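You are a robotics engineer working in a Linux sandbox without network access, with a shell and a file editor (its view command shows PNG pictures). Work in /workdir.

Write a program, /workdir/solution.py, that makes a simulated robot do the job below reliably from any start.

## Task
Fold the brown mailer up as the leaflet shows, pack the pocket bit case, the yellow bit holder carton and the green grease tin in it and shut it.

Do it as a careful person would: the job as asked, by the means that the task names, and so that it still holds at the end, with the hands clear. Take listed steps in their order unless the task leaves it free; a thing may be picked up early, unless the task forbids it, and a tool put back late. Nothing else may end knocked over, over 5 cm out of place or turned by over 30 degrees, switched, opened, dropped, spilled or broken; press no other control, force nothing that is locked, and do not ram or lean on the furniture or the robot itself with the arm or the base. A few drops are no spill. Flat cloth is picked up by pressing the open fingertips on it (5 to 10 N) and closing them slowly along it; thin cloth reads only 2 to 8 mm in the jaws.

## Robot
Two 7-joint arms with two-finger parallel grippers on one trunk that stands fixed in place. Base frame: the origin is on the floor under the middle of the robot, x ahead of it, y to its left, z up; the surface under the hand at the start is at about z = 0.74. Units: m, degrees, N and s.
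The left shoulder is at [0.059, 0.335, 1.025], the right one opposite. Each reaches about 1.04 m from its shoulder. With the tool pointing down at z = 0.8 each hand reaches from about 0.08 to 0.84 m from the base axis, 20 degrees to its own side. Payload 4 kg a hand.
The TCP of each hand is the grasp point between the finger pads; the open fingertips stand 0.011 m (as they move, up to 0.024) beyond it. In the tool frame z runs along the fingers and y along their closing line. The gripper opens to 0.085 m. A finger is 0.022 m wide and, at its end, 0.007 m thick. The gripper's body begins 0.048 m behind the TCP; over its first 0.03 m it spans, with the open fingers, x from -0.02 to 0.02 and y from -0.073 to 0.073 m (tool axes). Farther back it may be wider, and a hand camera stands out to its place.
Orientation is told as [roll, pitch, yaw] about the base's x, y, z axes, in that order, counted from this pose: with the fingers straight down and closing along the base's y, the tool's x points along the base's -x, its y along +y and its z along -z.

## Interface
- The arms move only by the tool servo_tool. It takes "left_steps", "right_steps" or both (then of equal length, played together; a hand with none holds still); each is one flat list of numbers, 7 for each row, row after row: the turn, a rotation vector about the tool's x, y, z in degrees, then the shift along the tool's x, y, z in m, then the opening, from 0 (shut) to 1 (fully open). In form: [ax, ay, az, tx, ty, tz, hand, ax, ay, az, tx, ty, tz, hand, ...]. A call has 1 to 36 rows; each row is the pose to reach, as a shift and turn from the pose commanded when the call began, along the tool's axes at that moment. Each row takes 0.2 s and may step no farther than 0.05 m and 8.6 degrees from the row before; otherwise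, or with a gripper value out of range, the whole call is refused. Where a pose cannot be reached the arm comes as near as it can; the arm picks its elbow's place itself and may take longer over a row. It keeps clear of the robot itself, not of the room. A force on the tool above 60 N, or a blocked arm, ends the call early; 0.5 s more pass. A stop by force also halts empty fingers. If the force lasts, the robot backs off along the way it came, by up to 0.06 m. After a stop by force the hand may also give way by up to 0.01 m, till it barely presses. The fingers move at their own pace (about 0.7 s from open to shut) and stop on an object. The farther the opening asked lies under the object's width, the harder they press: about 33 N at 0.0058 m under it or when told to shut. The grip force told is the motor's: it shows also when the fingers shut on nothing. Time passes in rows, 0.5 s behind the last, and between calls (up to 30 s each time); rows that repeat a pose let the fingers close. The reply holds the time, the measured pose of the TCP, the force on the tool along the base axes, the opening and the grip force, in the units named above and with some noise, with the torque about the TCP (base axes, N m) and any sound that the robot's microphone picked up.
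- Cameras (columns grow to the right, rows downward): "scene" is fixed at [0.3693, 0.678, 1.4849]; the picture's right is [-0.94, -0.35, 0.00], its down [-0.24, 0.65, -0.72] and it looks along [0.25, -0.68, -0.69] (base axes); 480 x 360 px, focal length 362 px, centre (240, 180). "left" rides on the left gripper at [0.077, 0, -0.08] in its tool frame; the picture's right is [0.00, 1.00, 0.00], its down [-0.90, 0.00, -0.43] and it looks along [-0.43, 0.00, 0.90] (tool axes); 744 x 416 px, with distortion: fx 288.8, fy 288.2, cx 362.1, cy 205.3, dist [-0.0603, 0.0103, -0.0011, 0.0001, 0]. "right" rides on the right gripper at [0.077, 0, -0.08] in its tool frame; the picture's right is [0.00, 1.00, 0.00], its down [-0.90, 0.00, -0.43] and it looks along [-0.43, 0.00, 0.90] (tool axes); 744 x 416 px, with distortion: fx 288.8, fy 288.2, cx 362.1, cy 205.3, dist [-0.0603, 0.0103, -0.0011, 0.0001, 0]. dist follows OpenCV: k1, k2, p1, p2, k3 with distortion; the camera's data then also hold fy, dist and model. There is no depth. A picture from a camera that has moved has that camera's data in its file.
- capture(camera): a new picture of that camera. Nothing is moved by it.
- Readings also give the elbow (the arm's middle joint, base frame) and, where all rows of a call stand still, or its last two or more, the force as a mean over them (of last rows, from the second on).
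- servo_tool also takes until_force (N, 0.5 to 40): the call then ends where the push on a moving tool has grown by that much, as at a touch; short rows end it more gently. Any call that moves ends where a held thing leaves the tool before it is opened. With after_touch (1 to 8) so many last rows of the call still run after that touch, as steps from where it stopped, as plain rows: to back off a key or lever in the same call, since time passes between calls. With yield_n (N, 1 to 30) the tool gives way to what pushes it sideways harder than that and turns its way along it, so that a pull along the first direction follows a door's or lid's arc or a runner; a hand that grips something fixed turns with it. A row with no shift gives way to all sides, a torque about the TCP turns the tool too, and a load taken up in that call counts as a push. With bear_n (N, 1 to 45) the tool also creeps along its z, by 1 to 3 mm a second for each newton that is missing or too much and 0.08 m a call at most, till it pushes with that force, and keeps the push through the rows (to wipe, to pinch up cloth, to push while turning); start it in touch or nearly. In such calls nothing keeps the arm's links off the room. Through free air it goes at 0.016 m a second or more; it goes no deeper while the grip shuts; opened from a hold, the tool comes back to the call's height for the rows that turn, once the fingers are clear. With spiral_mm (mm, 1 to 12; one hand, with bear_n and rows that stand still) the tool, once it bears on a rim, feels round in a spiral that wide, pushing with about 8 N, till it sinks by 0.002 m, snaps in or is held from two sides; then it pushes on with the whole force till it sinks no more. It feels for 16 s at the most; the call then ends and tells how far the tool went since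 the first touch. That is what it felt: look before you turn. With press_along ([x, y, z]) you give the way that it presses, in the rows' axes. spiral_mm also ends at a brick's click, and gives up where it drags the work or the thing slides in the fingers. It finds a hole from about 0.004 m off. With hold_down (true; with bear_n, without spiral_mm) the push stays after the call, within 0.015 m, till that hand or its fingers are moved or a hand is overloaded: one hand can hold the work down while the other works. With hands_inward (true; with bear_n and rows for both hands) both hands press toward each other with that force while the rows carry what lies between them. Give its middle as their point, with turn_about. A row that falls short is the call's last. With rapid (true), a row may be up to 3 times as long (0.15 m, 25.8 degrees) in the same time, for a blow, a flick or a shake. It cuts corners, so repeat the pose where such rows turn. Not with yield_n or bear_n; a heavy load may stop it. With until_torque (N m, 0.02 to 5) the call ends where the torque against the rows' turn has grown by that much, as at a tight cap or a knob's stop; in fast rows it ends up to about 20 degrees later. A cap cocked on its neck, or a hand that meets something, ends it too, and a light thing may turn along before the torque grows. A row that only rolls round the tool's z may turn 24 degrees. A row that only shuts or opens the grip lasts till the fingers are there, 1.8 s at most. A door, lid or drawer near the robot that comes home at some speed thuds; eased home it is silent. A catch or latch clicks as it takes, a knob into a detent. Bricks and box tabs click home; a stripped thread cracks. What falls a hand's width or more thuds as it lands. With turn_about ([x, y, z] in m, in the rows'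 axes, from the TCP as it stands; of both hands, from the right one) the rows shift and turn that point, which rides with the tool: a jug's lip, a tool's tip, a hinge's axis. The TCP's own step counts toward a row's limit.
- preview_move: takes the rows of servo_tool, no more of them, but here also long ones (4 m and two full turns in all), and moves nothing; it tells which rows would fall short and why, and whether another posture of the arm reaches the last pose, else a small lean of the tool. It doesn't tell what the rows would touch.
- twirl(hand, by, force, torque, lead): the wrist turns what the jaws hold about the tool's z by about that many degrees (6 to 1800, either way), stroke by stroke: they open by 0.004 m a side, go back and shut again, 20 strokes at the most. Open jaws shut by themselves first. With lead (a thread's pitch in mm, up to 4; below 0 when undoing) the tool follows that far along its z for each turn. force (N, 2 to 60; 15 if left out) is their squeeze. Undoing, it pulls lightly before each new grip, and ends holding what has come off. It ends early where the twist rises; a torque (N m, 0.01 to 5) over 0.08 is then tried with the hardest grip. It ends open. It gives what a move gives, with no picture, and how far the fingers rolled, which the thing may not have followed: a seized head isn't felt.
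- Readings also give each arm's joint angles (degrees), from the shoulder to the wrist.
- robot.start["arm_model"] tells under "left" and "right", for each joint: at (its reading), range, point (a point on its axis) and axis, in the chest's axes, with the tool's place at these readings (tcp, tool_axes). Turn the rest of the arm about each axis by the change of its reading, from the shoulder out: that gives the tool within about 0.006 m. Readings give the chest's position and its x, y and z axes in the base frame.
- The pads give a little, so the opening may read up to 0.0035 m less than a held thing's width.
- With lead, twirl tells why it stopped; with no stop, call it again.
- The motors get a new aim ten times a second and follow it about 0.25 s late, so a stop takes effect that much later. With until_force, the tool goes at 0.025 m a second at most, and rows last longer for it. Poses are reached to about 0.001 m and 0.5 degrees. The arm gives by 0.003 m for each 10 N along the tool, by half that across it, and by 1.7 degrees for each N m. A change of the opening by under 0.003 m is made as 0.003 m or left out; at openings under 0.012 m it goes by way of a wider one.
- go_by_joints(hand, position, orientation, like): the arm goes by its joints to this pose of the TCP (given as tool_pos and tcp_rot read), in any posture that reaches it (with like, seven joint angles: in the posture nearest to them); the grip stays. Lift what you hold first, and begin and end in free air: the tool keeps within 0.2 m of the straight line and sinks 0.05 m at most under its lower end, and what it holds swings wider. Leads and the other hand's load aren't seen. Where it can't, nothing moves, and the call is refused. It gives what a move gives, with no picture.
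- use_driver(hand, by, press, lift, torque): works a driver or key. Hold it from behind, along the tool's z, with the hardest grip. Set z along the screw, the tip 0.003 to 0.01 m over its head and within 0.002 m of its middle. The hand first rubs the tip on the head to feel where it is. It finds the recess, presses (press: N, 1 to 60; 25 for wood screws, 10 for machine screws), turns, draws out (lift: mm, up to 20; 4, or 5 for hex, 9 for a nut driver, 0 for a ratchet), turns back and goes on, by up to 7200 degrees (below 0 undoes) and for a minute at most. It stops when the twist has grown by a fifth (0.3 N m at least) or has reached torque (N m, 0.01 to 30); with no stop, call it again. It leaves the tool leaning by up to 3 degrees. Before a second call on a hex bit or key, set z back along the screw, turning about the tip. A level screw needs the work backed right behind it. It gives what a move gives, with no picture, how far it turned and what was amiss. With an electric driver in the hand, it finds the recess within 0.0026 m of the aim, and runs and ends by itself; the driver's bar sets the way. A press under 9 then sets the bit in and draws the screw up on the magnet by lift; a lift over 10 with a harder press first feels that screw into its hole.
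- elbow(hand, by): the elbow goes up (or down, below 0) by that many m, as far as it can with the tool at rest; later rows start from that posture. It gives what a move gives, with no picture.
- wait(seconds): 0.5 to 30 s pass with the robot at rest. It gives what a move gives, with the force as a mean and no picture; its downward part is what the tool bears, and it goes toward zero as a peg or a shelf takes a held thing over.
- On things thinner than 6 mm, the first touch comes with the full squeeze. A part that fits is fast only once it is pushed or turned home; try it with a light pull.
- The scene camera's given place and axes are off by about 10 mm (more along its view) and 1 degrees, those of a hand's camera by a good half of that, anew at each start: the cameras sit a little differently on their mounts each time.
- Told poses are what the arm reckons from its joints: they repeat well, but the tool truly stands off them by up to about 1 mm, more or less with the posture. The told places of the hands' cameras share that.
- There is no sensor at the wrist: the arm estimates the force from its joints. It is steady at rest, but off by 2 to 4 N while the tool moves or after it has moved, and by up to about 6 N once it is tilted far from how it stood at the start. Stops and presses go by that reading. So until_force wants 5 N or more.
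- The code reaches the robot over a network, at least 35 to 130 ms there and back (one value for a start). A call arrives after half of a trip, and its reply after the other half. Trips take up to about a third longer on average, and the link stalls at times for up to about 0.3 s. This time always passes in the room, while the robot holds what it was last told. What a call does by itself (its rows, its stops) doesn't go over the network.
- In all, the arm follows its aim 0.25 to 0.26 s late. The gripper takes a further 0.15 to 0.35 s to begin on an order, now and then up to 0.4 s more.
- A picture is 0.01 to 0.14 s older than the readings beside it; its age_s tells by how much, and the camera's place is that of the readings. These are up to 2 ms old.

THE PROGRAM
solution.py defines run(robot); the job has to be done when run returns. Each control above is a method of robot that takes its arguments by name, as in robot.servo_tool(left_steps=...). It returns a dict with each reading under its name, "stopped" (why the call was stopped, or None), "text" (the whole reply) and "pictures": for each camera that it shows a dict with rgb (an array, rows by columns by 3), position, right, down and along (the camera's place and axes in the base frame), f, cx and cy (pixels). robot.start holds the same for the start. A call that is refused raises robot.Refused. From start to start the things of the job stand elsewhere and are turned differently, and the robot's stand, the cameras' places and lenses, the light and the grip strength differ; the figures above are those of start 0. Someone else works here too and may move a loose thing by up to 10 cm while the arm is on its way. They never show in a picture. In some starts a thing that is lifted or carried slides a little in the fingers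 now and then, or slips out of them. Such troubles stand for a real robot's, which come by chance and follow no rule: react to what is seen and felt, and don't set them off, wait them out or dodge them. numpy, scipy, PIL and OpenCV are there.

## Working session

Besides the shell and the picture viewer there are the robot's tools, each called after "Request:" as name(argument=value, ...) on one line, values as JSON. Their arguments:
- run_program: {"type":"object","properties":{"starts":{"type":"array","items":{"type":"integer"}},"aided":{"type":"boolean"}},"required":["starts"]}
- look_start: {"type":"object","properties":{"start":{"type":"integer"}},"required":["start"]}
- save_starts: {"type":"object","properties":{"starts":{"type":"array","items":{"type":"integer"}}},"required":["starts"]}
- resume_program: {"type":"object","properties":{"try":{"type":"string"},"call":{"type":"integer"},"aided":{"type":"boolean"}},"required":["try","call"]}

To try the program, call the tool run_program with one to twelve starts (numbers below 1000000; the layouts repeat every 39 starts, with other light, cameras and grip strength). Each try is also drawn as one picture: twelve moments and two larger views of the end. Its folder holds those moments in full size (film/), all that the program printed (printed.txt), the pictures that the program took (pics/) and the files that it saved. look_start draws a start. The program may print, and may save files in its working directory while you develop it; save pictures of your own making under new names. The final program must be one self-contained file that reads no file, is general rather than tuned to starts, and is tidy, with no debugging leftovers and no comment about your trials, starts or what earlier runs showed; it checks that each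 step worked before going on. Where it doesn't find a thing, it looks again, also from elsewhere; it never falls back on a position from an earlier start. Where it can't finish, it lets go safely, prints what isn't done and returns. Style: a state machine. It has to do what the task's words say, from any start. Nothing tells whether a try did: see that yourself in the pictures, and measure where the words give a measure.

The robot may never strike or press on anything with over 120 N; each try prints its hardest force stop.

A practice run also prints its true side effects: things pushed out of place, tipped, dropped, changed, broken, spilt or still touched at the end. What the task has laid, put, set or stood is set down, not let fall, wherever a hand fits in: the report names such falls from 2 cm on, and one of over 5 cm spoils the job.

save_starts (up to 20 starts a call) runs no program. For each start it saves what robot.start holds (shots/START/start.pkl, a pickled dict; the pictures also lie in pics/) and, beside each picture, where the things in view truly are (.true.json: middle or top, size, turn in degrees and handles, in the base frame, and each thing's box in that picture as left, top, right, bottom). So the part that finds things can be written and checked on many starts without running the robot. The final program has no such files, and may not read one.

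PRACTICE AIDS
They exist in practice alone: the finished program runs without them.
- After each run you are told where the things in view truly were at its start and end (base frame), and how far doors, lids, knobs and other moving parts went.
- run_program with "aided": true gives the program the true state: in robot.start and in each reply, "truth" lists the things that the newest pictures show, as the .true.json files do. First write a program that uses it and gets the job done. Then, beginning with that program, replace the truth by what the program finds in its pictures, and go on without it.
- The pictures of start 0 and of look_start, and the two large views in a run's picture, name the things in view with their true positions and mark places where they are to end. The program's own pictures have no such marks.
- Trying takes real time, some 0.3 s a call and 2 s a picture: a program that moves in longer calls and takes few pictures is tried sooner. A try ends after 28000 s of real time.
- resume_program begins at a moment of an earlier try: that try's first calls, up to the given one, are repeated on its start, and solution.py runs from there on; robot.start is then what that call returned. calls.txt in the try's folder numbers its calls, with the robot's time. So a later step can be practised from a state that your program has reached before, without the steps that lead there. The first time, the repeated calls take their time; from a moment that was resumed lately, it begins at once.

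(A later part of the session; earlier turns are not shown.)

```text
truly, parts that move: brown mailer right inner wall turns from 90 (shut) to 0 (open) degrees: -0 at the start, -0 to 109.6 on the way, 87.1 at the end; brown mailer right wall top turns from 90 (shut) to 0 (open) degrees: -0 at the start, -0.6 to 98.2 on the way, 92.2 at the end; brown mailer right outer wall turns from 90 (shut) to 0 (open) degrees: -0 at the start, -0.1 to 90.4 on the way, 89.5 at the end; brown mailer right front ear turns from 90 (shut) to 0 (open) degrees: -0 at the start, -50.2 to 148.5 on the way, 89.4 at the end; brown mailer left front ear turns from 90 (shut) to 0 (open) degrees: -0 at the start, -50.2 to 150.1 on the way, 89.4 at the end; brown mailer left wall top turns from 90 (shut) to 0 (open) degrees: -0 at the start, -0.1 to 99.3 on the way, 93.4 at the end; brown mailer left inner wall turns from 90 (shut) to 0 (open) degrees: -0 at the start, -0 to 109.1 on the way, 85.9 at the end; brown mailer left outer wall turns from 90 (shut) to 0 (open) degrees: -0 at the start, -0.1 to 90.4 on the way, 89.5 at the end
The mailer is folded, packed and shut.

start 328: the program ran to its end; ended at 782 s after 442 calls; force stops 0; side effects: none; picture: runs/074_start328/film.png
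truly, at the start (base frame, m): brown mailer middle [0.507, -0.052, 0.741], turned -101.0 degrees; pocket bit case middle [0.491, 0.334, 0.748], turned 90.0 degrees; brown mailer inside top [0.511, -0.053, 0.743], turned -101.0 degrees; yellow bit holder carton middle [0.615, -0.307, 0.748], turned 94.0 degrees; green grease tin middle [0.519, -0.36, 0.748], turned -40.0 degrees; brown mailer left inner wall middle [0.544, 0.135, 0.741], turned to -0.0 degrees (shut 90.0, open 0.0); brown mailer left wall top middle [0.538, 0.105, 0.741], turned to -0.0 degrees (shut 90.0, open 0.0); brown mailer left outer wall middle [0.532, 0.073, 0.741], turned to -0.0 degrees (shut 90.0, open 0.0); brown mailer left front ear middle [0.452, 0.078, 0.741], turned to -0.0 degrees (shut 90.0, open 0.0); orange stubby screwdriver middle [0.529, -0.505, 0.753], turned 7.0 degrees; blue screwdriver middle [0.67, -0.515, 0.753], turned 88.0 degrees; brown mailer left back ear middle [0.607, 0.048, 0.741], turned to 0.0 degrees (shut 90.0, open 0.0); red screwdriver middle [0.675, -0.58, 0.753], turned 94.0 degrees; green stubby screwdriver middle [0.526, -0.625, 0.753], turned -5.0 degrees; brown mailer right inner wall middle [0.471, -0.24, 0.741], turned to -0.0 degrees (shut 90.0, open 0.0); brown mailer left lid wing middle [0.685, 0.023, 0.741], turned to 0.0 degrees (shut 90.0, open 0.0)
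truly, at the end (base frame, m): brown mailer middle [0.505, 0.004, 0.741], turned -94.0 degrees; pocket bit case middle [0.499, 0.025, 0.751], turned 87.0 degrees; brown mailer inside top [0.509, 0.004, 0.743], turned -94.0 degrees; yellow bit holder carton middle [0.498, 0.004, 0.768], turned 87.0 degrees; green grease tin middle [0.495, -0.049, 0.751], turned -49.0 degrees; brown mailer right wall top middle [0.499, -0.091, 0.799], turned to 92.3 degrees (shut 90.0, open 0.0); brown mailer left wall top middle [0.511, 0.099, 0.799], turned to 93.4 degrees (shut 90.0, open 0.0); brown mailer right outer wall middle [0.499, -0.094, 0.771], turned to 89.5 degrees (shut 90.0, open 0.0); brown mailer left outer wall middle [0.512, 0.103, 0.771], turned to 89.5 degrees (shut 90.0, open 0.0); brown mailer right lid wing middle [0.501, -0.081, 0.776], turned to 93.1 degrees (shut 90.0, open 0.0); brown mailer right inner wall middle [0.499, -0.087, 0.771], turned to 87.0 degrees (shut 90.0, open 0.0); brown mailer left lid wing middle [0.512, 0.09, 0.776], turned to 93.0 degrees (shut 90.0, open 0.0); brown mailer left inner wall middle [0.511, 0.096, 0.771], turned to 85.8 degrees (shut 90.0, open 0.0); brown mailer right back ear middle [0.527, -0.092, 0.769], turned to 89.5 degrees (shut 90.0, open 0.0); brown mailer lid middle [0.506, 0.004, 0.797], turned to 91.3 degrees (shut 90.0, open 0.0); brown mailer front wall middle [0.453, 0.008, 0.77], turned to 89.1 degrees (shut 90.0, open 0.0)
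truly, parts that move: brown mailer left inner wall turns from 90 (shut) to 0 (open) degrees: -0 at the start, -0 to 109.7 on the way, 85.8 at the end; brown mailer left wall top turns from 90 (shut) to 0 (open) degrees: -0 at the start, -0.1 to 99.3 on the way, 93.4 at the end; brown mailer left outer wall turns from 90 (shut) to 0 (open) degrees: -0 at the start, -0.1 to 90.4 on the way, 89.5 at the end; brown mailer left front ear turns from 90 (shut) to 0 (open) degrees: -0 at the start, -57.8 to 149.9 on the way, 89.4 at the end; brown mailer left back ear turns from 90 (shut) to 0 (open) degrees: 0 at the start, -1.3 to 140.3 on the way, 89.4 at the end; brown mailer right inner wall turns from 90 (shut) to 0 (open) degrees: -0 at the start, -0 to 109.7 on the way, 87 at the end; brown mailer left lid wing turns from 90 (shut) to 0 (open) degrees: 0 at the start, 0 to 172 on the way, 93 at the end; brown mailer right wall top turns from 90 (shut) to 0 (open) degrees: -0 at the start, -0.6 to 98.4 on the way, 92.3 at the end
pack: stopped in row 6 (left hand): the held thing left the tool; the commanded pose is now the measured one
pack: stopped in row 3 (right hand): the held thing left the tool; the commanded pose is now the measured one
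The mailer is folded, packed and shut.

start 331: the program ran to its end; ended at 716 s after 381 calls; force stops 0; side effects: none; picture: runs/074_start331/film.png
truly, at the start (base frame, m): brown mailer middle [0.612, 0.033, 0.741], turned -116.0 degrees; pocket bit case middle [0.725, 0.349, 0.748], turned -151.0 degrees; brown mailer inside top [0.615, 0.031, 0.743], turned -116.0 degrees; yellow bit holder carton middle [0.557, -0.316, 0.748], turned -92.0 degrees; green grease tin middle [0.783, -0.285, 0.748], turned -19.0 degrees; brown mailer left front ear middle [0.592, 0.173, 0.741], turned to -0.0 degrees (shut 90.0, open 0.0); brown mailer front wall middle [0.539, 0.068, 0.741], turned to 0.0 degrees (shut 90.0, open 0.0); brown mailer left outer wall middle [0.667, 0.148, 0.741], turned to -0.0 degrees (shut 90.0, open 0.0); brown mailer right inner wall middle [0.528, -0.139, 0.741], turned to -0.0 degrees (shut 90.0, open 0.0); brown mailer left wall top middle [0.681, 0.177, 0.741], turned to -0.0 degrees (shut 90.0, open 0.0); brown mailer right wall top middle [0.542, -0.111, 0.741], turned to -0.0 degrees (shut 90.0, open 0.0); brown mailer left inner wall middle [0.695, 0.205, 0.741], turned to -0.0 degrees (shut 90.0, open 0.0); brown mailer right outer wall middle [0.556, -0.082, 0.741], turned to -0.0 degrees (shut 90.0, open 0.0); brown mailer right back ear middle [0.631, -0.107, 0.741], turned to 0.0 degrees (shut 90.0, open 0.0); brown mailer right front ear middle [0.489, -0.038, 0.741], turned to -0.0 degrees (shut 90.0, open 0.0); brown mailer left back ear middle [0.734, 0.104, 0.741], turned to 0.0 degrees (shut 90.0, open 0.0)
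truly, at the end (base frame, m): brown mailer middle [0.542, 0.013, 0.741], turned -93.0 degrees; pocket bit case middle [0.538, 0.036, 0.751], turned -92.0 degrees; brown mailer inside top [0.546, 0.013, 0.743], turned -93.0 degrees; yellow bit holder carton middle [0.536, 0.01, 0.768], turned -92.0 degrees; green grease tin middle [0.535, -0.038, 0.751], turned -22.0 degrees; brown mailer right wall top middle [0.537, -0.082, 0.799], turned to 93.0 degrees (shut 90.0, open 0.0); brown mailer left wall top middle [0.547, 0.108, 0.799], turned to 93.5 degrees (shut 90.0, open 0.0); brown mailer right outer wall middle [0.537, -0.085, 0.771], turned to 89.5 degrees (shut 90.0, open 0.0); brown mailer left outer wall middle [0.547, 0.112, 0.771], turned to 89.5 degrees (shut 90.0, open 0.0); brown mailer right lid wing middle [0.539, -0.072, 0.776], turned to 93.8 degrees (shut 90.0, open 0.0); brown mailer right inner wall middle [0.537, -0.078, 0.771], turned to 86.2 degrees (shut 90.0, open 0.0); brown mailer left lid wing middle [0.548, 0.099, 0.776], turned to 93.1 degrees (shut 90.0, open 0.0); brown mailer left inner wall middle [0.547, 0.104, 0.771], turned to 85.8 degrees (shut 90.0, open 0.0); brown mailer right back ear middle [0.566, -0.083, 0.769], turned to 89.5 degrees (shut 90.0, open 0.0); brown mailer lid middle [0.543, 0.013, 0.797], turned to 91.4 degrees (shut 90.0, open 0.0); brown mailer front wall middle [0.49, 0.016, 0.77], turned to 89.2 degrees (shut 90.0, open 0.0)
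truly, parts that move: brown mailer left front ear turns from 90 (shut) to 0 (open) degrees: -0 at the start, -55.5 to 147.6 on the way, 89.4 at the end; brown mailer front wall turns from 90 (shut) to 0 (open) degrees: 0 at the start, -1.7 to 154 on the way, 89.2 at the end; brown mailer left outer wall turns from 90 (shut) to 0 (open) degrees: -0 at the start, -0.1 to 90.4 on the way, 89.5 at the end; brown mailer right inner wall turns from 90 (shut) to 0 (open) degrees: -0 at the start, -0 to 109.6 on the way, 86.2 at the end; brown mailer left wall top turns from 90 (shut) to 0 (open) degrees: -0 at the start, -0.3 to 99.2 on the way, 93.5 at the end; brown mailer right wall top turns from 90 (shut) to 0 (open) degrees: -0 at the start, -0.6 to 99.1 on the way, 93 at the end; brown mailer left inner wall turns from 90 (shut) to 0 (open) degrees: -0 at the start, -0 to 110.2 on the way, 85.8 at the end; brown mailer right outer wall turns from 90 (shut) to 0 (open) degrees: -0 at the start, -0.1 to 90.4 on the way, 89.5 at the end
The mailer is folded, packed and shut.

start 337: the program ran to its end; ended at 701 s after 382 calls; force stops 0; side effects: none; picture: runs/074_start337/film.png
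truly, at the start (base frame, m): brown mailer middle [0.436, 0.014, 0.741], turned -73.0 degrees; pocket bit case middle [0.535, 0.298, 0.748], turned 149.0 degrees; brown mailer inside top [0.44, 0.016, 0.743], turned -73.0 degrees; yellow bit holder carton middle [0.545, -0.322, 0.748], turned 8.0 degrees; green grease tin middle [0.646, -0.394, 0.748], turned -87.0 degrees; brown mailer left lid wing middle [0.556, 0.165, 0.741], turned to 0.0 degrees (shut 90.0, open 0.0); brown mailer left back ear middle [0.477, 0.15, 0.741], turned to 0.0 degrees (shut 90.0, open 0.0); brown mailer lid middle [0.588, 0.062, 0.741], turned to -0.0 degrees (shut 90.0, open 0.0); brown mailer back wall middle [0.513, 0.038, 0.741], turned to -0.0 degrees (shut 90.0, open 0.0); brown mailer left outer wall middle [0.398, 0.136, 0.741], turned to -0.0 degrees (shut 90.0, open 0.0); brown mailer left wall top middle [0.389, 0.167, 0.741], turned to -0.0 degrees (shut 90.0, open 0.0); brown mailer tuck flap middle [0.66, 0.084, 0.741], turned to -0.0 degrees (shut 90.0, open 0.0); brown mailer right inner wall middle [0.493, -0.168, 0.741], turned to -0.0 degrees (shut 90.0, open 0.0); brown mailer left inner wall middle [0.379, 0.197, 0.741], turned to -0.0 degrees (shut 90.0, open 0.0); brown mailer right wall top middle [0.483, -0.138, 0.741], turned to -0.0 degrees (shut 90.0, open 0.0); brown mailer right outer wall middle [0.474, -0.107, 0.741], turned to -0.0 degrees (shut 90.0, open 0.0)
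truly, at the end (base frame, m): brown mailer middle [0.494, 0.0, 0.741], turned -85.0 degrees; pocket bit case middle [0.485, 0.027, 0.751], turned 97.0 degrees; brown mailer inside top [0.498, 0.001, 0.743], turned -85.0 degrees; yellow bit holder carton middle [0.489, -0.001, 0.768], turned 97.0 degrees; green grease tin middle [0.494, -0.046, 0.751], turned -82.0 degrees; brown mailer left wall top middle [0.485, 0.095, 0.799], turned to 93.7 degrees (shut 90.0, open 0.0); brown mailer right wall top middle [0.503, -0.095, 0.799], turned to 93.4 degrees (shut 90.0, open 0.0); brown mailer left outer wall middle [0.485, 0.098, 0.771], turned to 89.5 degrees (shut 90.0, open 0.0); brown mailer left lid wing middle [0.487, 0.085, 0.776], turned to 94.2 degrees (shut 90.0, open 0.0); brown mailer left inner wall middle [0.486, 0.091, 0.771], turned to 85.6 degrees (shut 90.0, open 0.0); brown mailer right outer wall middle [0.504, -0.098, 0.771], turned to 89.5 degrees (shut 90.0, open 0.0); brown mailer right lid wing middle [0.504, -0.085, 0.776], turned to 93.9 degrees (shut 90.0, open 0.0); brown mailer right inner wall middle [0.503, -0.091, 0.771], turned to 85.9 degrees (shut 90.0, open 0.0); brown mailer right back ear middle [0.532, -0.092, 0.769], turned to 89.5 degrees (shut 90.0, open 0.0); brown mailer lid middle [0.495, 0.0, 0.797], turned to 91.5 degrees (shut 90.0, open 0.0); brown mailer front wall middle [0.443, -0.005, 0.77], turned to 89.3 degrees (shut 90.0, open 0.0)
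truly, parts that move: brown mailer left lid wing turns from 90 (shut) to 0 (open) degrees: 0 at the start, -0.3 to 172 on the way, 94.2 at the end; brown mailer left back ear turns from 90 (shut) to 0 (open) degrees: 0 at the start, -1.2 to 136.4 on the way, 89.4 at the end; brown mailer lid turns from 90 (shut) to 0 (open) degrees: -0 at the start, -2.4 to 91.5 on the way, 91.5 at the end; brown mailer back wall turns from 90 (shut) to 0 (open) degrees: -0 at the start, -0.7 to 92.1 on the way, 91.1 at the end; brown mailer left outer wall turns from 90 (shut) to 0 (open) degrees: -0 at the start, -0.1 to 90.4 on the way, 89.5 at the end; brown mailer left wall top turns from 90 (shut) to 0 (open) degrees: -0 at the start, -0.1 to 99.2 on the way, 93.7 at the end; brown mailer tuck flap turns from 90 (shut) to 0 (open) degrees: -0 at the start, -0 to 112.2 on the way, 88.1 at the end; brown mailer right inner wall turns from 90 (shut) to 0 (open) degrees: -0 at the start, -0 to 109.8 on the way, 85.9 at the end
The mailer is folded, packed and shut.

start 339: the program ran to its end; ended at 723 s after 391 calls; force stops 0; side effects: none; picture: runs/074_start339/film.png
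truly, at the start (base frame, m): brown mailer middle [0.382, -0.081, 0.741], turned -91.0 degrees; pocket bit case middle [0.579, 0.225, 0.748], turned -9.0 degrees; brown mailer inside top [0.386, -0.081, 0.743], turned -91.0 degrees; yellow bit holder carton middle [0.512, -0.303, 0.748], turned -73.0 degrees; green grease tin middle [0.733, -0.273, 0.748], turned 128.0 degrees; brown mailer left lid wing middle [0.543, 0.025, 0.741], turned to 0.0 degrees (shut 90.0, open 0.0); brown mailer left back ear middle [0.463, 0.035, 0.741], turned to 0.0 degrees (shut 90.0, open 0.0); brown mailer left inner wall middle [0.385, 0.11, 0.741], turned to -0.0 degrees (shut 90.0, open 0.0); brown mailer left wall top middle [0.385, 0.079, 0.741], turned to -0.0 degrees (shut 90.0, open 0.0); brown mailer left outer wall middle [0.384, 0.047, 0.741], turned to -0.0 degrees (shut 90.0, open 0.0); blue screwdriver middle [0.57, -0.565, 0.753], turned 88.0 degrees; orange stubby screwdriver middle [0.429, -0.555, 0.753], turned 7.0 degrees; brown mailer lid middle [0.542, -0.083, 0.741], turned to -0.0 degrees (shut 90.0, open 0.0); brown mailer back wall middle [0.463, -0.082, 0.741], turned to -0.0 degrees (shut 90.0, open 0.0); mailer leaflet middle [0.821, 0.077, 0.873], turned -85.0 degrees; brown mailer left front ear middle [0.305, 0.038, 0.741], turned to -0.0 degrees (shut 90.0, open 0.0)
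truly, at the end (base frame, m): brown mailer middle [0.505, -0.004, 0.741], turned -87.0 degrees; pocket bit case middle [0.497, 0.021, 0.751], turned -85.0 degrees; brown mailer inside top [0.509, -0.004, 0.743], turned -87.0 degrees; yellow bit holder carton middle [0.501, -0.004, 0.768], turned -85.0 degrees; green grease tin middle [0.503, -0.052, 0.751], turned 131.0 degrees; brown mailer left wall top middle [0.499, 0.091, 0.799], turned to 93.8 degrees (shut 90.0, open 0.0); brown mailer right wall top middle [0.51, -0.099, 0.799], turned to 92.5 degrees (shut 90.0, open 0.0); brown mailer left outer wall middle [0.499, 0.095, 0.771], turned to 89.5 degrees (shut 90.0, open 0.0); brown mailer right outer wall middle [0.511, -0.102, 0.771], turned to 89.5 degrees (shut 90.0, open 0.0); brown mailer left lid wing middle [0.501, 0.082, 0.776], turned to 93.3 degrees (shut 90.0, open 0.0); brown mailer left inner wall middle [0.5, 0.087, 0.771], turned to 85.5 degrees (shut 90.0, open 0.0); brown mailer right lid wing middle [0.511, -0.089, 0.776], turned to 93.5 degrees (shut 90.0, open 0.0); brown mailer right inner wall middle [0.51, -0.095, 0.771], turned to 86.8 degrees (shut 90.0, open 0.0); brown mailer right back ear middle [0.539, -0.097, 0.769], turned to 89.5 degrees (shut 90.0, open 0.0); brown mailer lid middle [0.505, -0.004, 0.797], turned to 91.4 degrees (shut 90.0, open 0.0); brown mailer front wall middle [0.453, -0.007, 0.77], turned to 89.2 degrees (shut 90.0, open 0.0)
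truly, parts that move: brown mailer left lid wing turns from 90 (shut) to 0 (open) degrees: 0 at the start, -0.3 to 172 on the way, 93.3 at the end; brown mailer left back ear turns from 90 (shut) to 0 (open) degrees: 0 at the start, -1.3 to 139.7 on the way, 89.4 at the end; brown mailer left inner wall turns from 90 (shut) to 0 (open) degrees: -0 at the start, -0 to 108.6 on the way, 85.5 at the end; brown mailer left wall top turns from 90 (shut) to 0 (open) degrees: -0 at the start, -0.1 to 99.3 on the way, 93.8 at the end; brown mailer left outer wall turns from 90 (shut) to 0 (open) degrees: -0 at the start, -0.1 to 90.4 on the way, 89.5 at the end; brown mailer lid turns from 90 (shut) to 0 (open) degrees: -0 at the start, -2.5 to 91.5 on the way, 91.4 at the end; brown mailer back wall turns from 90 (shut) to 0 (open) degrees: -0 at the start, -0.7 to 92.4 on the way, 91.2 at the end; brown mailer left front ear turns from 90 (shut) to 0 (open) degrees: -0 at the start, -72.1 to 144.1 on the way, 89.4 at the end
The mailer is folded, packed and shut.
```

```bash
cd /workdir; cmp solution.py dev/solution_073.py && cmp solution.py runs/074_start339/solution.py && echo same; grep -nE "open\(|pickle|truth|imwrite|np\.load|np\.save|sleep|start [0-9]|try [0-9]|TODO|debug|print\(" solution.py; grep -n "#" solution.py | head -30; python3 -m pyflakes solution.py 2>/dev/null; cat dev/src/20*.py dev/src/30*.py dev/src/60*.py; grep -h -iE "thud|heard" runs/07[34]_start*/calls.txt | sed -E 's/[0-9.]+//g' | sort | uniq -c | sort -rn | head
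```

```text
same
887:                print(f"{state.__name__}: {trouble}")
891:                    print(f"Not done: {state.__name__.replace('_', ' ')} and the steps after it.")
894:        print("The mailer is folded, packed and shut.")
651:    # Looking
689:    # Holding
765:    # Carrying
859:    # Recovering
896:    # States
def slab(outline, low, high):
    return vec(*[(x, y, z) for z in (low, high) for x, y in outline])


def mirrored(half):
    return [*half, *[(-x, y) for x, y in half]]


def rounded(x, y, radius):
    """The corner at (x, y) of an outline round the origin, rounded off."""
    return [(x - np.sign(x) * radius * (1 - cos(a)), y - np.sign(y) * radius * (1 - sin(a))) for a in range(0, 91, 18)]


class Body:
    """A thing made of convex parts on hinges, and what is believed of its place and angles.

    A part is (name, parent, direction from the hinge, the hinge's distance, corners).
    The turn is how far either way its yaw has to be searched."""

    def __init__(self, name, paint, parts, turn=180):
        self.name, self.paint, self.turn = name, paint, turn
        names = [part[0] for part in parts]
        self.keys = ["x", "y", "z", "yaw", "pitch", "roll"] + names[1:]
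        self.values = np.zeros(len(self.keys))
        self.corners = [part[4] for part in parts]
        self.size = np.linalg.norm(np.concatenate(self.corners)[:, :2], axis=1).max()
        self.parents = [None] + [names.index(part[1]) for part in parts[1:]]
        outward = vec(*[(*part[2], 0) for part in parts])
        self.pivots = outward * vec(*[part[3] for part in parts])[:, None] + (0, 0, CARD / 2)
        self.hinges = np.cross(outward, (0, 0, 1))
        self.moved_by = np.zeros((len(parts), len(self.keys)))
        self.moved_by[:, :6] = 1
        for index, parent in enumerate(self.parents[1:], 1):
            self.moved_by[index] = self.moved_by[parent]
            self.moved_by[index, 5 + index] = 1

    def __getitem__(self, key):
        return self.values[self.keys.index(key)]

    def __setitem__(self, key, value):
        self.values[self.keys.index(key)] = value

    @property
    def frame(self):
        return Frame(self["x"], self["y"], self["yaw"])

    def parts(self):
        return self.placed(self.values)[0]

    def placed(self, values):
        """The parts' corners, and for each value how a point p moves with it: shift + turn x p."""
        axes = Rotation.from_euler("ZYX", values[3:6], degrees=True).as_matrix()
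        frames = [(axes, values[:3] + (0, 0, TABLE))]
        turns, centres = [vec(0, 0, 0)] * 3 + [vec(0, 0, 1), axes[:, 1], axes[:, 0]], [frames[0][1]] * 6
        folds = Rotation.from_rotvec(self.hinges * np.radians(np.r_[0, values[6:]])[:, None]).as_matrix()
        for parent, fold, pivot, hinge in zip(self.parents[1:], folds[1:], self.pivots[1:], self.hinges[1:]):
            axes, origin = frames[parent]
            frames.append((axes @ fold, origin + axes @ (pivot - fold @ pivot)))
            turns.append(axes @ hinge)
            centres.append(origin + axes @ pivot)
        turns = np.radians(turns)
        shifts = np.cross(centres, turns) + np.eye(len(turns), 3)
        return [corners @ axes.T + origin for corners, (axes, origin) in zip(self.corners, frames)], shifts, turns


def mailer():
    """The blank, with X to the right and Y toward the lid."""
    def panel(name, parent, direction, hinge, outline):
        return name, parent, direction, hinge, slab(outline, 0, CARD)

    parts = [panel("base", None, (0, 0), 0, mirrored([(98.3, -51.5), (98.3, 51.5)])),
             panel("front", "base", (0, -1), 51.5, mirrored([(95, -51.5), (95, -109)])),
             panel("back", "base", (0, 1), 51.5, mirrored([(95, 51.5), (95, 109.8)])),
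             panel("lid", "back", (0, 1), 109.8, mirrored([(87, 109.8), (87, 209.6)])),
             panel("tuck", "lid", (0, 1), 209.6, mirrored([(83, 209.6), *rounded(83, 261, 20)]))]
    ear = [(95, 54.5), (142, 54.5), (142, 91), (118, 108), (95, 108)]
    sides = [("front ear", "front", 95, [(x, -y) for x, y in ear]),
             ("back ear", "back", 95, ear),
             ("wing", "lid", 87, [(87, 112), (97, 115), (112, 122), (127, 137), (137, 155), (137, 186), (87, 203)]),
             ("outer", "base", 98.3, [(98.3, -53), (156.3, -53), (156.3, 53), (98.3, 53)]),
             ("top", "outer", 156.3, [(156.3, -53), (163.1, -53), (163.1, 53), (156.3, 53)]),
             ("inner", "top", 163.1, [(163.1, -49), (219, -46), (219, 46), (163.1, 49)])]
    for side in NAME:
        for name, parent, hinge, outline in sides:
            parent = (parent, side) if parent in ("outer", "top") else parent
            parts.append(panel((name, side), parent, (side, 0), hinge, [(side * x, y) for x, y in outline]))
    return Body("brown mailer", "card", parts)


class Item(Body):
    """A thing to pack. Only its upper part, from paint_from on, has its colour."""

    def __init__(self, name, paint, size, radius, paint_from, squeeze, berth):
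        self.length, self.width, self.height = size
        self.round, self.squeeze, self.berth = self.length == self.width, squeeze, berth
        outline = mirrored([*rounded(size[0] / 2, size[1] / 2, radius), *rounded(size[0] / 2, -size[1] / 2, radius)])
        super().__init__(name, paint, [("body", None, (0, 0), 0, slab(outline, paint_from, self.height))], 0 if self.round else 90)

    def lay(self, level=0):
        self["z"], self["pitch"], self["roll"] = level, 0, 0


def items():
    """In the order of packing, each with its berth: its X in the box and the level that it lies on."""
    return [Item("pocket bit case", "purple", (96, 48, 17), 4, 9, 4, (-28, CARD)),
            Item("green grease tin", "green", (51, 51, 16), 25.5, 10, 4, (50, CARD)),
            Item("yellow bit holder carton", "yellow", (110, 36, 16), 0, 0, 3, (0, CARD + 17))]


FOUND = 0.5


def sample(image, pixels):
    pixels = pixels.astype(np.float32)
    flat = pixels.reshape(-1, pixels.shape[-2], 2)
    return cv2.remap(image, flat[..., 0], flat[..., 1], cv2.INTER_LINEAR).reshape(pixels.shape[:-1])


def ramp(values, low, high):
    return np.clip((values - low) / (high - low), 0, 1).astype(np.float32)


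def filled(paint, marks):
    """The patches of paint that hold marks, with their labels and print painted over."""
    patches, _ = cv2.findContours(cv2.dilate((paint > 0.5).astype(np.uint8), np.ones((5, 5))), cv2.RETR_EXTERNAL, cv2.CHAIN_APPROX_SIMPLE)
    inside = np.zeros_like(paint)
    for patch in patches:
        left, top, width, height = cv2.boundingRect(patch)
        if marks[top:top + height, left:left + width].sum() > 0.05 * width * height:
            cv2.fillConvexPoly(inside, cv2.convexHull(patch), 1)
    return np.maximum(paint * inside, cv2.erode(inside, np.ones((9, 9))))


class Camera:
    """What is learnt about a hand camera: the error of its mount and how the table's green looks in it."""

    def __init__(self):
        self.mount, self.green = np.zeros(6), None

    def balance(self, red, blue, light):
        """Takes the colour cast out of the log ratios of red and blue to green."""
        if self.green is None:
            table = (light > 50) & (np.abs(red - np.percentile(red[light > 50], 8)) < 0.04)
            self.green = np.median(red[table]), np.median(blue[table])
        table = (light > 50) & (np.abs(red - self.green[0]) < 0.05) & (np.abs(blue - self.green[1]) < 0.07)
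        green = (np.median(red[table]), np.median(blue[table])) if table.mean() > 0.08 else self.green
        return red - green[0] - 0.14, blue - green[1] - 0.14


class View:
    """A picture without its lens distortion, sorted by colour. Colours are told against the table's green."""

    def __init__(self, picture, camera):
        self.mount = camera.mount
        self.told = 1000 * vec(*picture["position"]), vec(picture["right"], picture["down"], picture["along"])
        self.focal, self.centre = vec(picture["f"], picture["fy"]), vec(picture["cx"], picture["cy"])
        lens = vec((self.focal[0], 0, self.centre[0]), (0, self.focal[1], self.centre[1]), (0, 0, 1))
        rgb = cv2.undistort(np.asarray(picture["rgb"], np.float32), lens, vec(*picture["dist"]))
        logs = np.log(cv2.GaussianBlur(rgb, (0, 0), 0.8) + 4)
        light = np.exp(logs[..., 1])
        red, blue = camera.balance(logs[..., 0] - logs[..., 1], logs[..., 2] - logs[..., 1], light)
        dark = (light < 48) & (np.abs(red) < 0.1) & (np.abs(blue + 0.05) < 0.15)
        dark = cv2.morphologyEx(dark.astype(np.uint8), cv2.MORPH_OPEN, np.ones((5, 5)))
        self.clear = 1 - cv2.dilate(dark, np.ones((9, 9))).astype(np.float32)
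        self.table = ramp(red, -0.04, -0.1) * ramp(red, -0.25, -0.2) * ramp(np.abs(blue + 0.14), 0.14, 0.08) * self.clear
        bare = light[self.table > 0.5]
        shine = ramp(light / (np.median(bare) if len(bare) else 255), 1.3, 1.5) * ramp(blue, -0.06, -0.12) * (red < 0.14)
        self.marks = {"card": ramp(red - blue, 0.08, 0.42) * (red - blue < 1.0) * (blue < 0),
                      "purple": ramp(np.minimum(red, blue + 0.12), 0.03, 0.2),
                      "green": ramp(red, -0.17, -0.28) * (blue < 0),
                      "yellow": ramp(red - blue, 0.7, 1.1) * (red < 0.36)}
        pale = ramp(np.minimum(red, blue + 0.06), 0.03, 0.08)
        glared = {"purple": [pale], "yellow": [self.marks["purple"], pale, shine], "green": [ramp(red - blue, -0.04, -0.09) * (blue < 0)]}
        self.paints = dict(self.marks)
        for name, more in glared.items():
            self.paints[name] = filled(np.max([self.marks[name], *more], axis=0), self.marks[name])
        self.settle()

    def settle(self):
        """Takes the camera's place from the told one and the error of its mount."""
        position, axes = self.told
        self.position = position + self.mount[:3] @ axes
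        self.axes = Rotation.from_rotvec(self.mount[3:], degrees=True).as_matrix().T @ axes

    def project(self, points):
        ahead = (points - self.position) @ self.axes.T
        return np.clip(ahead[..., :2] / np.maximum(ahead[..., 2:], 10) * self.focal + self.centre, -2000, 2000)

    def on_level(self, pixel, height):
        ray = np.r_[(pixel - self.centre) / self.focal, 1] @ self.axes
        return self.position + ray * (TABLE + height - self.position[2]) / min(ray[2], -0.05)

    def cover(self, parts):
        """The pixels that these parts cover, and each part's rim as (corners, pixels)."""
        mask, rims = np.zeros(self.clear.shape, np.uint8), []
        for corners in parts:
            pixels = self.project(corners)
            hull = cv2.convexHull(pixels.astype(np.float32), returnPoints=False)[:, 0]
            cv2.fillConvexPoly(mask, (16 * pixels[hull]).astype(np.int32), 1, shift=4)
            rims.append((corners[hull], pixels[hull]))
        return mask, rims

    def shows(self, body):
        mask = self.cover(body.parts())[0] > 0
        return self.paints[body.paint][mask].sum() > 0.35 * mask.sum()

    def patches(self, body):
        """The middles of the larger patches of the body's colour, on the level of its top; those under glare come last."""
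        points = []
        for colour in (self.marks[body.paint], self.paints[body.paint]):
            mask = cv2.morphologyEx((colour > 0.6).astype(np.uint8), cv2.MORPH_CLOSE, np.ones((5, 5)))
            _, _, stats, centres = cv2.connectedComponentsWithStats(mask)
            for patch in 1 + np.argsort(-stats[1:, 4])[:12]:
                point, area = self.on_level(centres[patch], body["z"] + body.corners[0][:, 2].max()), stats[patch, 4]
                large = area > max(25, 0.12 * (body.size * self.focal[0] / np.linalg.norm(point - self.position)) ** 2)
                if large and all(np.linalg.norm(point - other) > 10 for other in points):
                    points.append(point)
        return points

    def outline(self, parts, spacing):
        """Points along the outline of these parts in the picture, their outward normals and their parts."""
        mask, rims = self.cover(parts)
        start, side = (np.concatenate(each) for each in zip(*[(corners, np.roll(corners, -1, 0) - corners) for corners, _ in rims]))
        run = np.concatenate([np.roll(pixels, -1, 0) - pixels for _, pixels in rims])
        owner = np.concatenate([[index] * len(pixels) for index, (_, pixels) in enumerate(rims)])
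        length = np.linalg.norm(run, axis=1) + 1e-9
        ends = np.cumsum(length)
        along = np.arange(spacing / 2, ends[-1], spacing)
        edge = np.searchsorted(ends, along)
        points = start[edge] + side[edge] * (1 - (ends[edge] - along) / length[edge])[:, None]
        normals = run[edge, ::-1] * (1, -1) / length[edge, None]
        beyond = self.project(points)[None] + normals * vec(2, 4)[:, None, None]
        free = (sample((1 - mask).astype(np.float32), beyond) > 0.5).all(0) if len(points) else np.zeros(0, bool)
        return points[free], normals[free], owner[edge][free]

    def edges(self, paint, pixels, normals, reach):
        """How far out from these pixels the paint ends, and how sure that is (nan where hidden)."""
        steps = np.arange(-reach - 3, reach + 3.1, 0.5)
        line = pixels[:, None] + normals[:, None] * steps[:, None]
        drop = cv2.filter2D(sample(self.paints[paint], line), -1, vec([2, 3, 3, 2, 0, -2, -3, -3, -2]) / 10)
        best = 6 + np.argmax((drop * (1 - 0.3 * (steps / (reach + 3)) ** 2))[:, 6:-6], axis=1)
        rows = np.arange(len(pixels))
        before, peak, after = (drop[rows, best + k] for k in (-1, 0, 1))
        offset = steps[best] + 0.25 * np.clip((after - before) / np.maximum(2 * peak - before - after, 1e-3), -1, 1)
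        clear = sample(self.clear, line) > 0.5
        sure = ramp(peak, 0.2, 0.5) * clear[rows, best]
        return offset, np.where(clear[:, len(steps) // 2] | (sure > 0), sure, np.nan)


def search(body, view, span, turn):
    """Moves the body over the table, within a span and a turn, to where its outline matches best."""
    step = np.clip(body.size / 30, 3, 7)
    line = np.arange(-round(span / step), round(span / step) + 1) * step
    shifts = np.stack(np.meshgrid(line, line, 0), -1).reshape(-1, 1, 3)
    grain = step * max(1, view.focal[0] / np.linalg.norm(body.frame.origin - view.position))
    paint = cv2.GaussianBlur(view.paints[body.paint], (0, 0), grain / 3)
    best, count = (-1, body.values), int(np.radians(turn) * body.size / step / 2)
    for yaw in np.linspace(-turn, turn, 2 * count + 1) * (count > 0):
        values = body.values + yaw * np.eye(len(body.keys))[3]
        points, normals, _ = view.outline(body.placed(values)[0], 1.6 * grain)
        if len(points) > 8:
            pixels, across = view.project(points + shifts), normals * grain * 0.6
            scores = (sample(paint, pixels - across) - sample(paint, pixels + across)).sum(1) / (len(points) + 5)
            values[:3] += shifts[scores.argmax(), 0]
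            best = max(best, (scores.max(), values), key=lambda each: each[0])
    body.values = best[1]


def scan(body, view, hinge, angles):
    """Sets a hinge to the angle that explains the picture best; a tie keeps the present angle."""
    paint = view.paints[body.paint]
    gain, now, scores = (2 * paint - 1) * np.maximum(view.clear, paint), body[hinge], []
    for angle in (now, *angles):
        body[hinge] = angle
        mask, _ = view.cover(body.parts())
        scores.append((float(gain[mask > 0].sum()) - 3 * abs(angle - now), angle))
    body[hinge] = max(scores)[1]


def refine(body, views, spreads, reaches=(9, 6, 4, 3, 2), mounts=()):
    """Fits the values named in spreads, and these camera mounts, to the body's outline.

    Tells which share of the outline in sight then lies on an edge of the body's paint."""
    unknowns = [body.values, *mounts]
    spread = np.r_[[spreads.get(key, 1e-3) for key in body.keys], ([8] * 3 + [1] * 3) * len(mounts)]
    prior = np.r_[body.values, np.zeros(6 * len(mounts))]
    for reach in reaches:
        matrix, pull = np.diag(spread ** -2.0), (prior - np.concatenate(unknowns)) / spread ** 2
        parts, shifts, turns = body.placed(body.values)
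        matches = []
        for view in views:
            points, normals, owners = view.outline(parts, 3)
            if not len(points):
                continue
            offset, sure = view.edges(body.paint, view.project(points), normals, reach)
            matches.extend(((sure > 0.5) & (np.abs(offset) < 1.8))[~np.isnan(sure)])
            ahead = (points - view.position) @ view.axes.T
            slope = normals * view.focal / ahead[:, 2:]
            slope = np.c_[slope, -(slope * ahead[:, :2]).sum(1) / ahead[:, 2]]
            way = slope @ view.axes
            rates = [(way @ shifts.T + np.cross(points, way) @ turns.T) * body.moved_by[owners]]
            rates += [-np.c_[slope, np.radians(np.cross(ahead, slope))] * (mount is view.mount) for mount in mounts]
            rates, weight = np.hstack(rates), 0.3 * np.nan_to_num(sure) / (1 + (2.5 * offset / reach) ** 2) ** 2
            matrix += rates.T @ (rates * weight[:, None])
            pull += rates.T @ (weight * offset)
        change = np.split(np.linalg.solve(matrix, pull), len(body.values) + 6 * np.arange(len(mounts)))
        for unknown, part in zip(unknowns, change):
            unknown += part
        for view in views:
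            view.settle()
    return sum(matches) / (len(matches) + 5)


def spot(body, view):
    """Looks for a body on the green table at every patch of its colour; tells how well the best one fits."""
    ring = (body.size + 12) * vec(*[(cos(angle), sin(angle), 0) for angle in range(0, 360, 10)])
    start, best = body.values.copy(), (0, body.values)
    for point in view.patches(body):
        if sample(np.maximum(view.table, view.paints["card"]), view.project(point + ring)).mean() > (0.3 if isinstance(body, Item) else 0.1):
            body.values = np.r_[point[:2], start[2:]]
            search(body, view, max(0.4 * body.size, 42), body.turn)
            search(body, view, 24, min(body.turn, 6))
            fit = refine(body, [view], {"x": 20, "y": 20, "z": 2, "yaw": 10})
            best = max(best, (fit, body.values), key=lambda each: each[0])
    body.values = best[1] if best[0] > FOUND else start
    body["z"] = start[2]
    return best[0]


class Table:
    """A map of the places where bare table has been seen."""
    CELL = 2

    def __init__(self):
        self.cells = np.stack(np.meshgrid(np.arange(200, 1000, self.CELL), np.arange(-650, 650, self.CELL), TABLE), -1)[:, :, 0]
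        self.bare = np.zeros(self.cells.shape[:2], np.uint8)

    def add(self, view):
        seen = sample(view.table, view.project(self.cells)) * ((self.cells - view.position) @ view.axes[2] > 50)
        self.bare |= cv2.morphologyEx((seen > 0.5).astype(np.uint8), cv2.MORPH_OPEN, np.ones((5, 5)))

    def front_edge(self):
        """The x of the table's edge; the green is made out from a little way in."""
        rows = (np.abs(self.cells[:, 0, 1]) < 300) & self.bare.any(1)
        return np.percentile(self.cells[0, self.bare[rows].argmax(1), 0], 30) - 6

    def covered(self, parts):
        mask = np.zeros_like(self.bare)
        for corners in parts:
            cv2.fillConvexPoly(mask, cv2.convexHull(np.int32((corners - self.cells[0, 0])[:, :2] / self.CELL + 0.5)), 1)
        return mask

    def distance(self, mask):
        return self.CELL * cv2.distanceTransform((mask == 0).astype(np.uint8), cv2.DIST_L2, 5)




def run(robot):
    job = Job(robot)
    job.run(job.survey)
```

View /workdir/runs/074_start328/film.png

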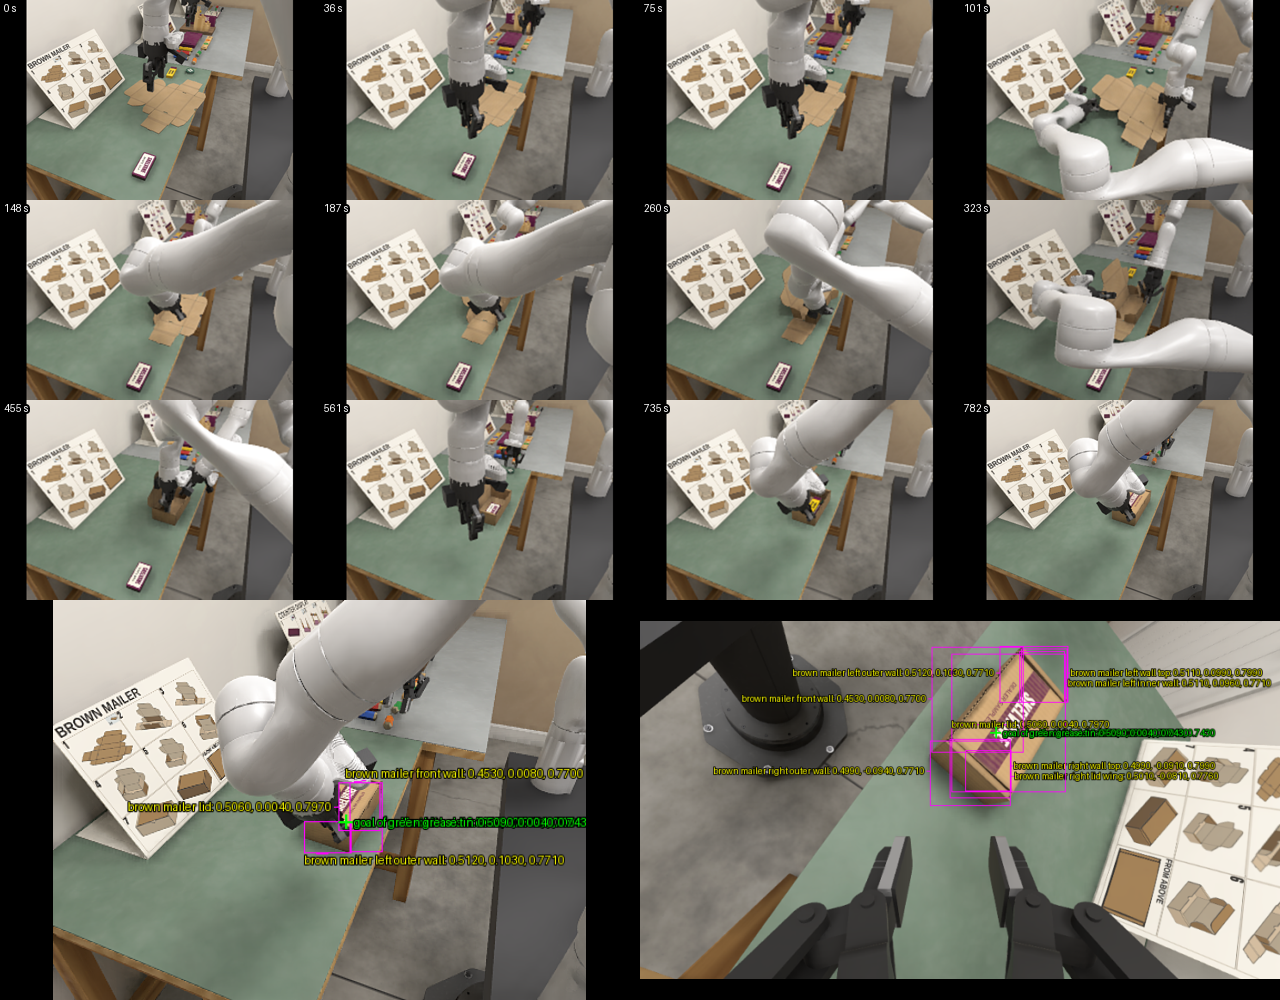

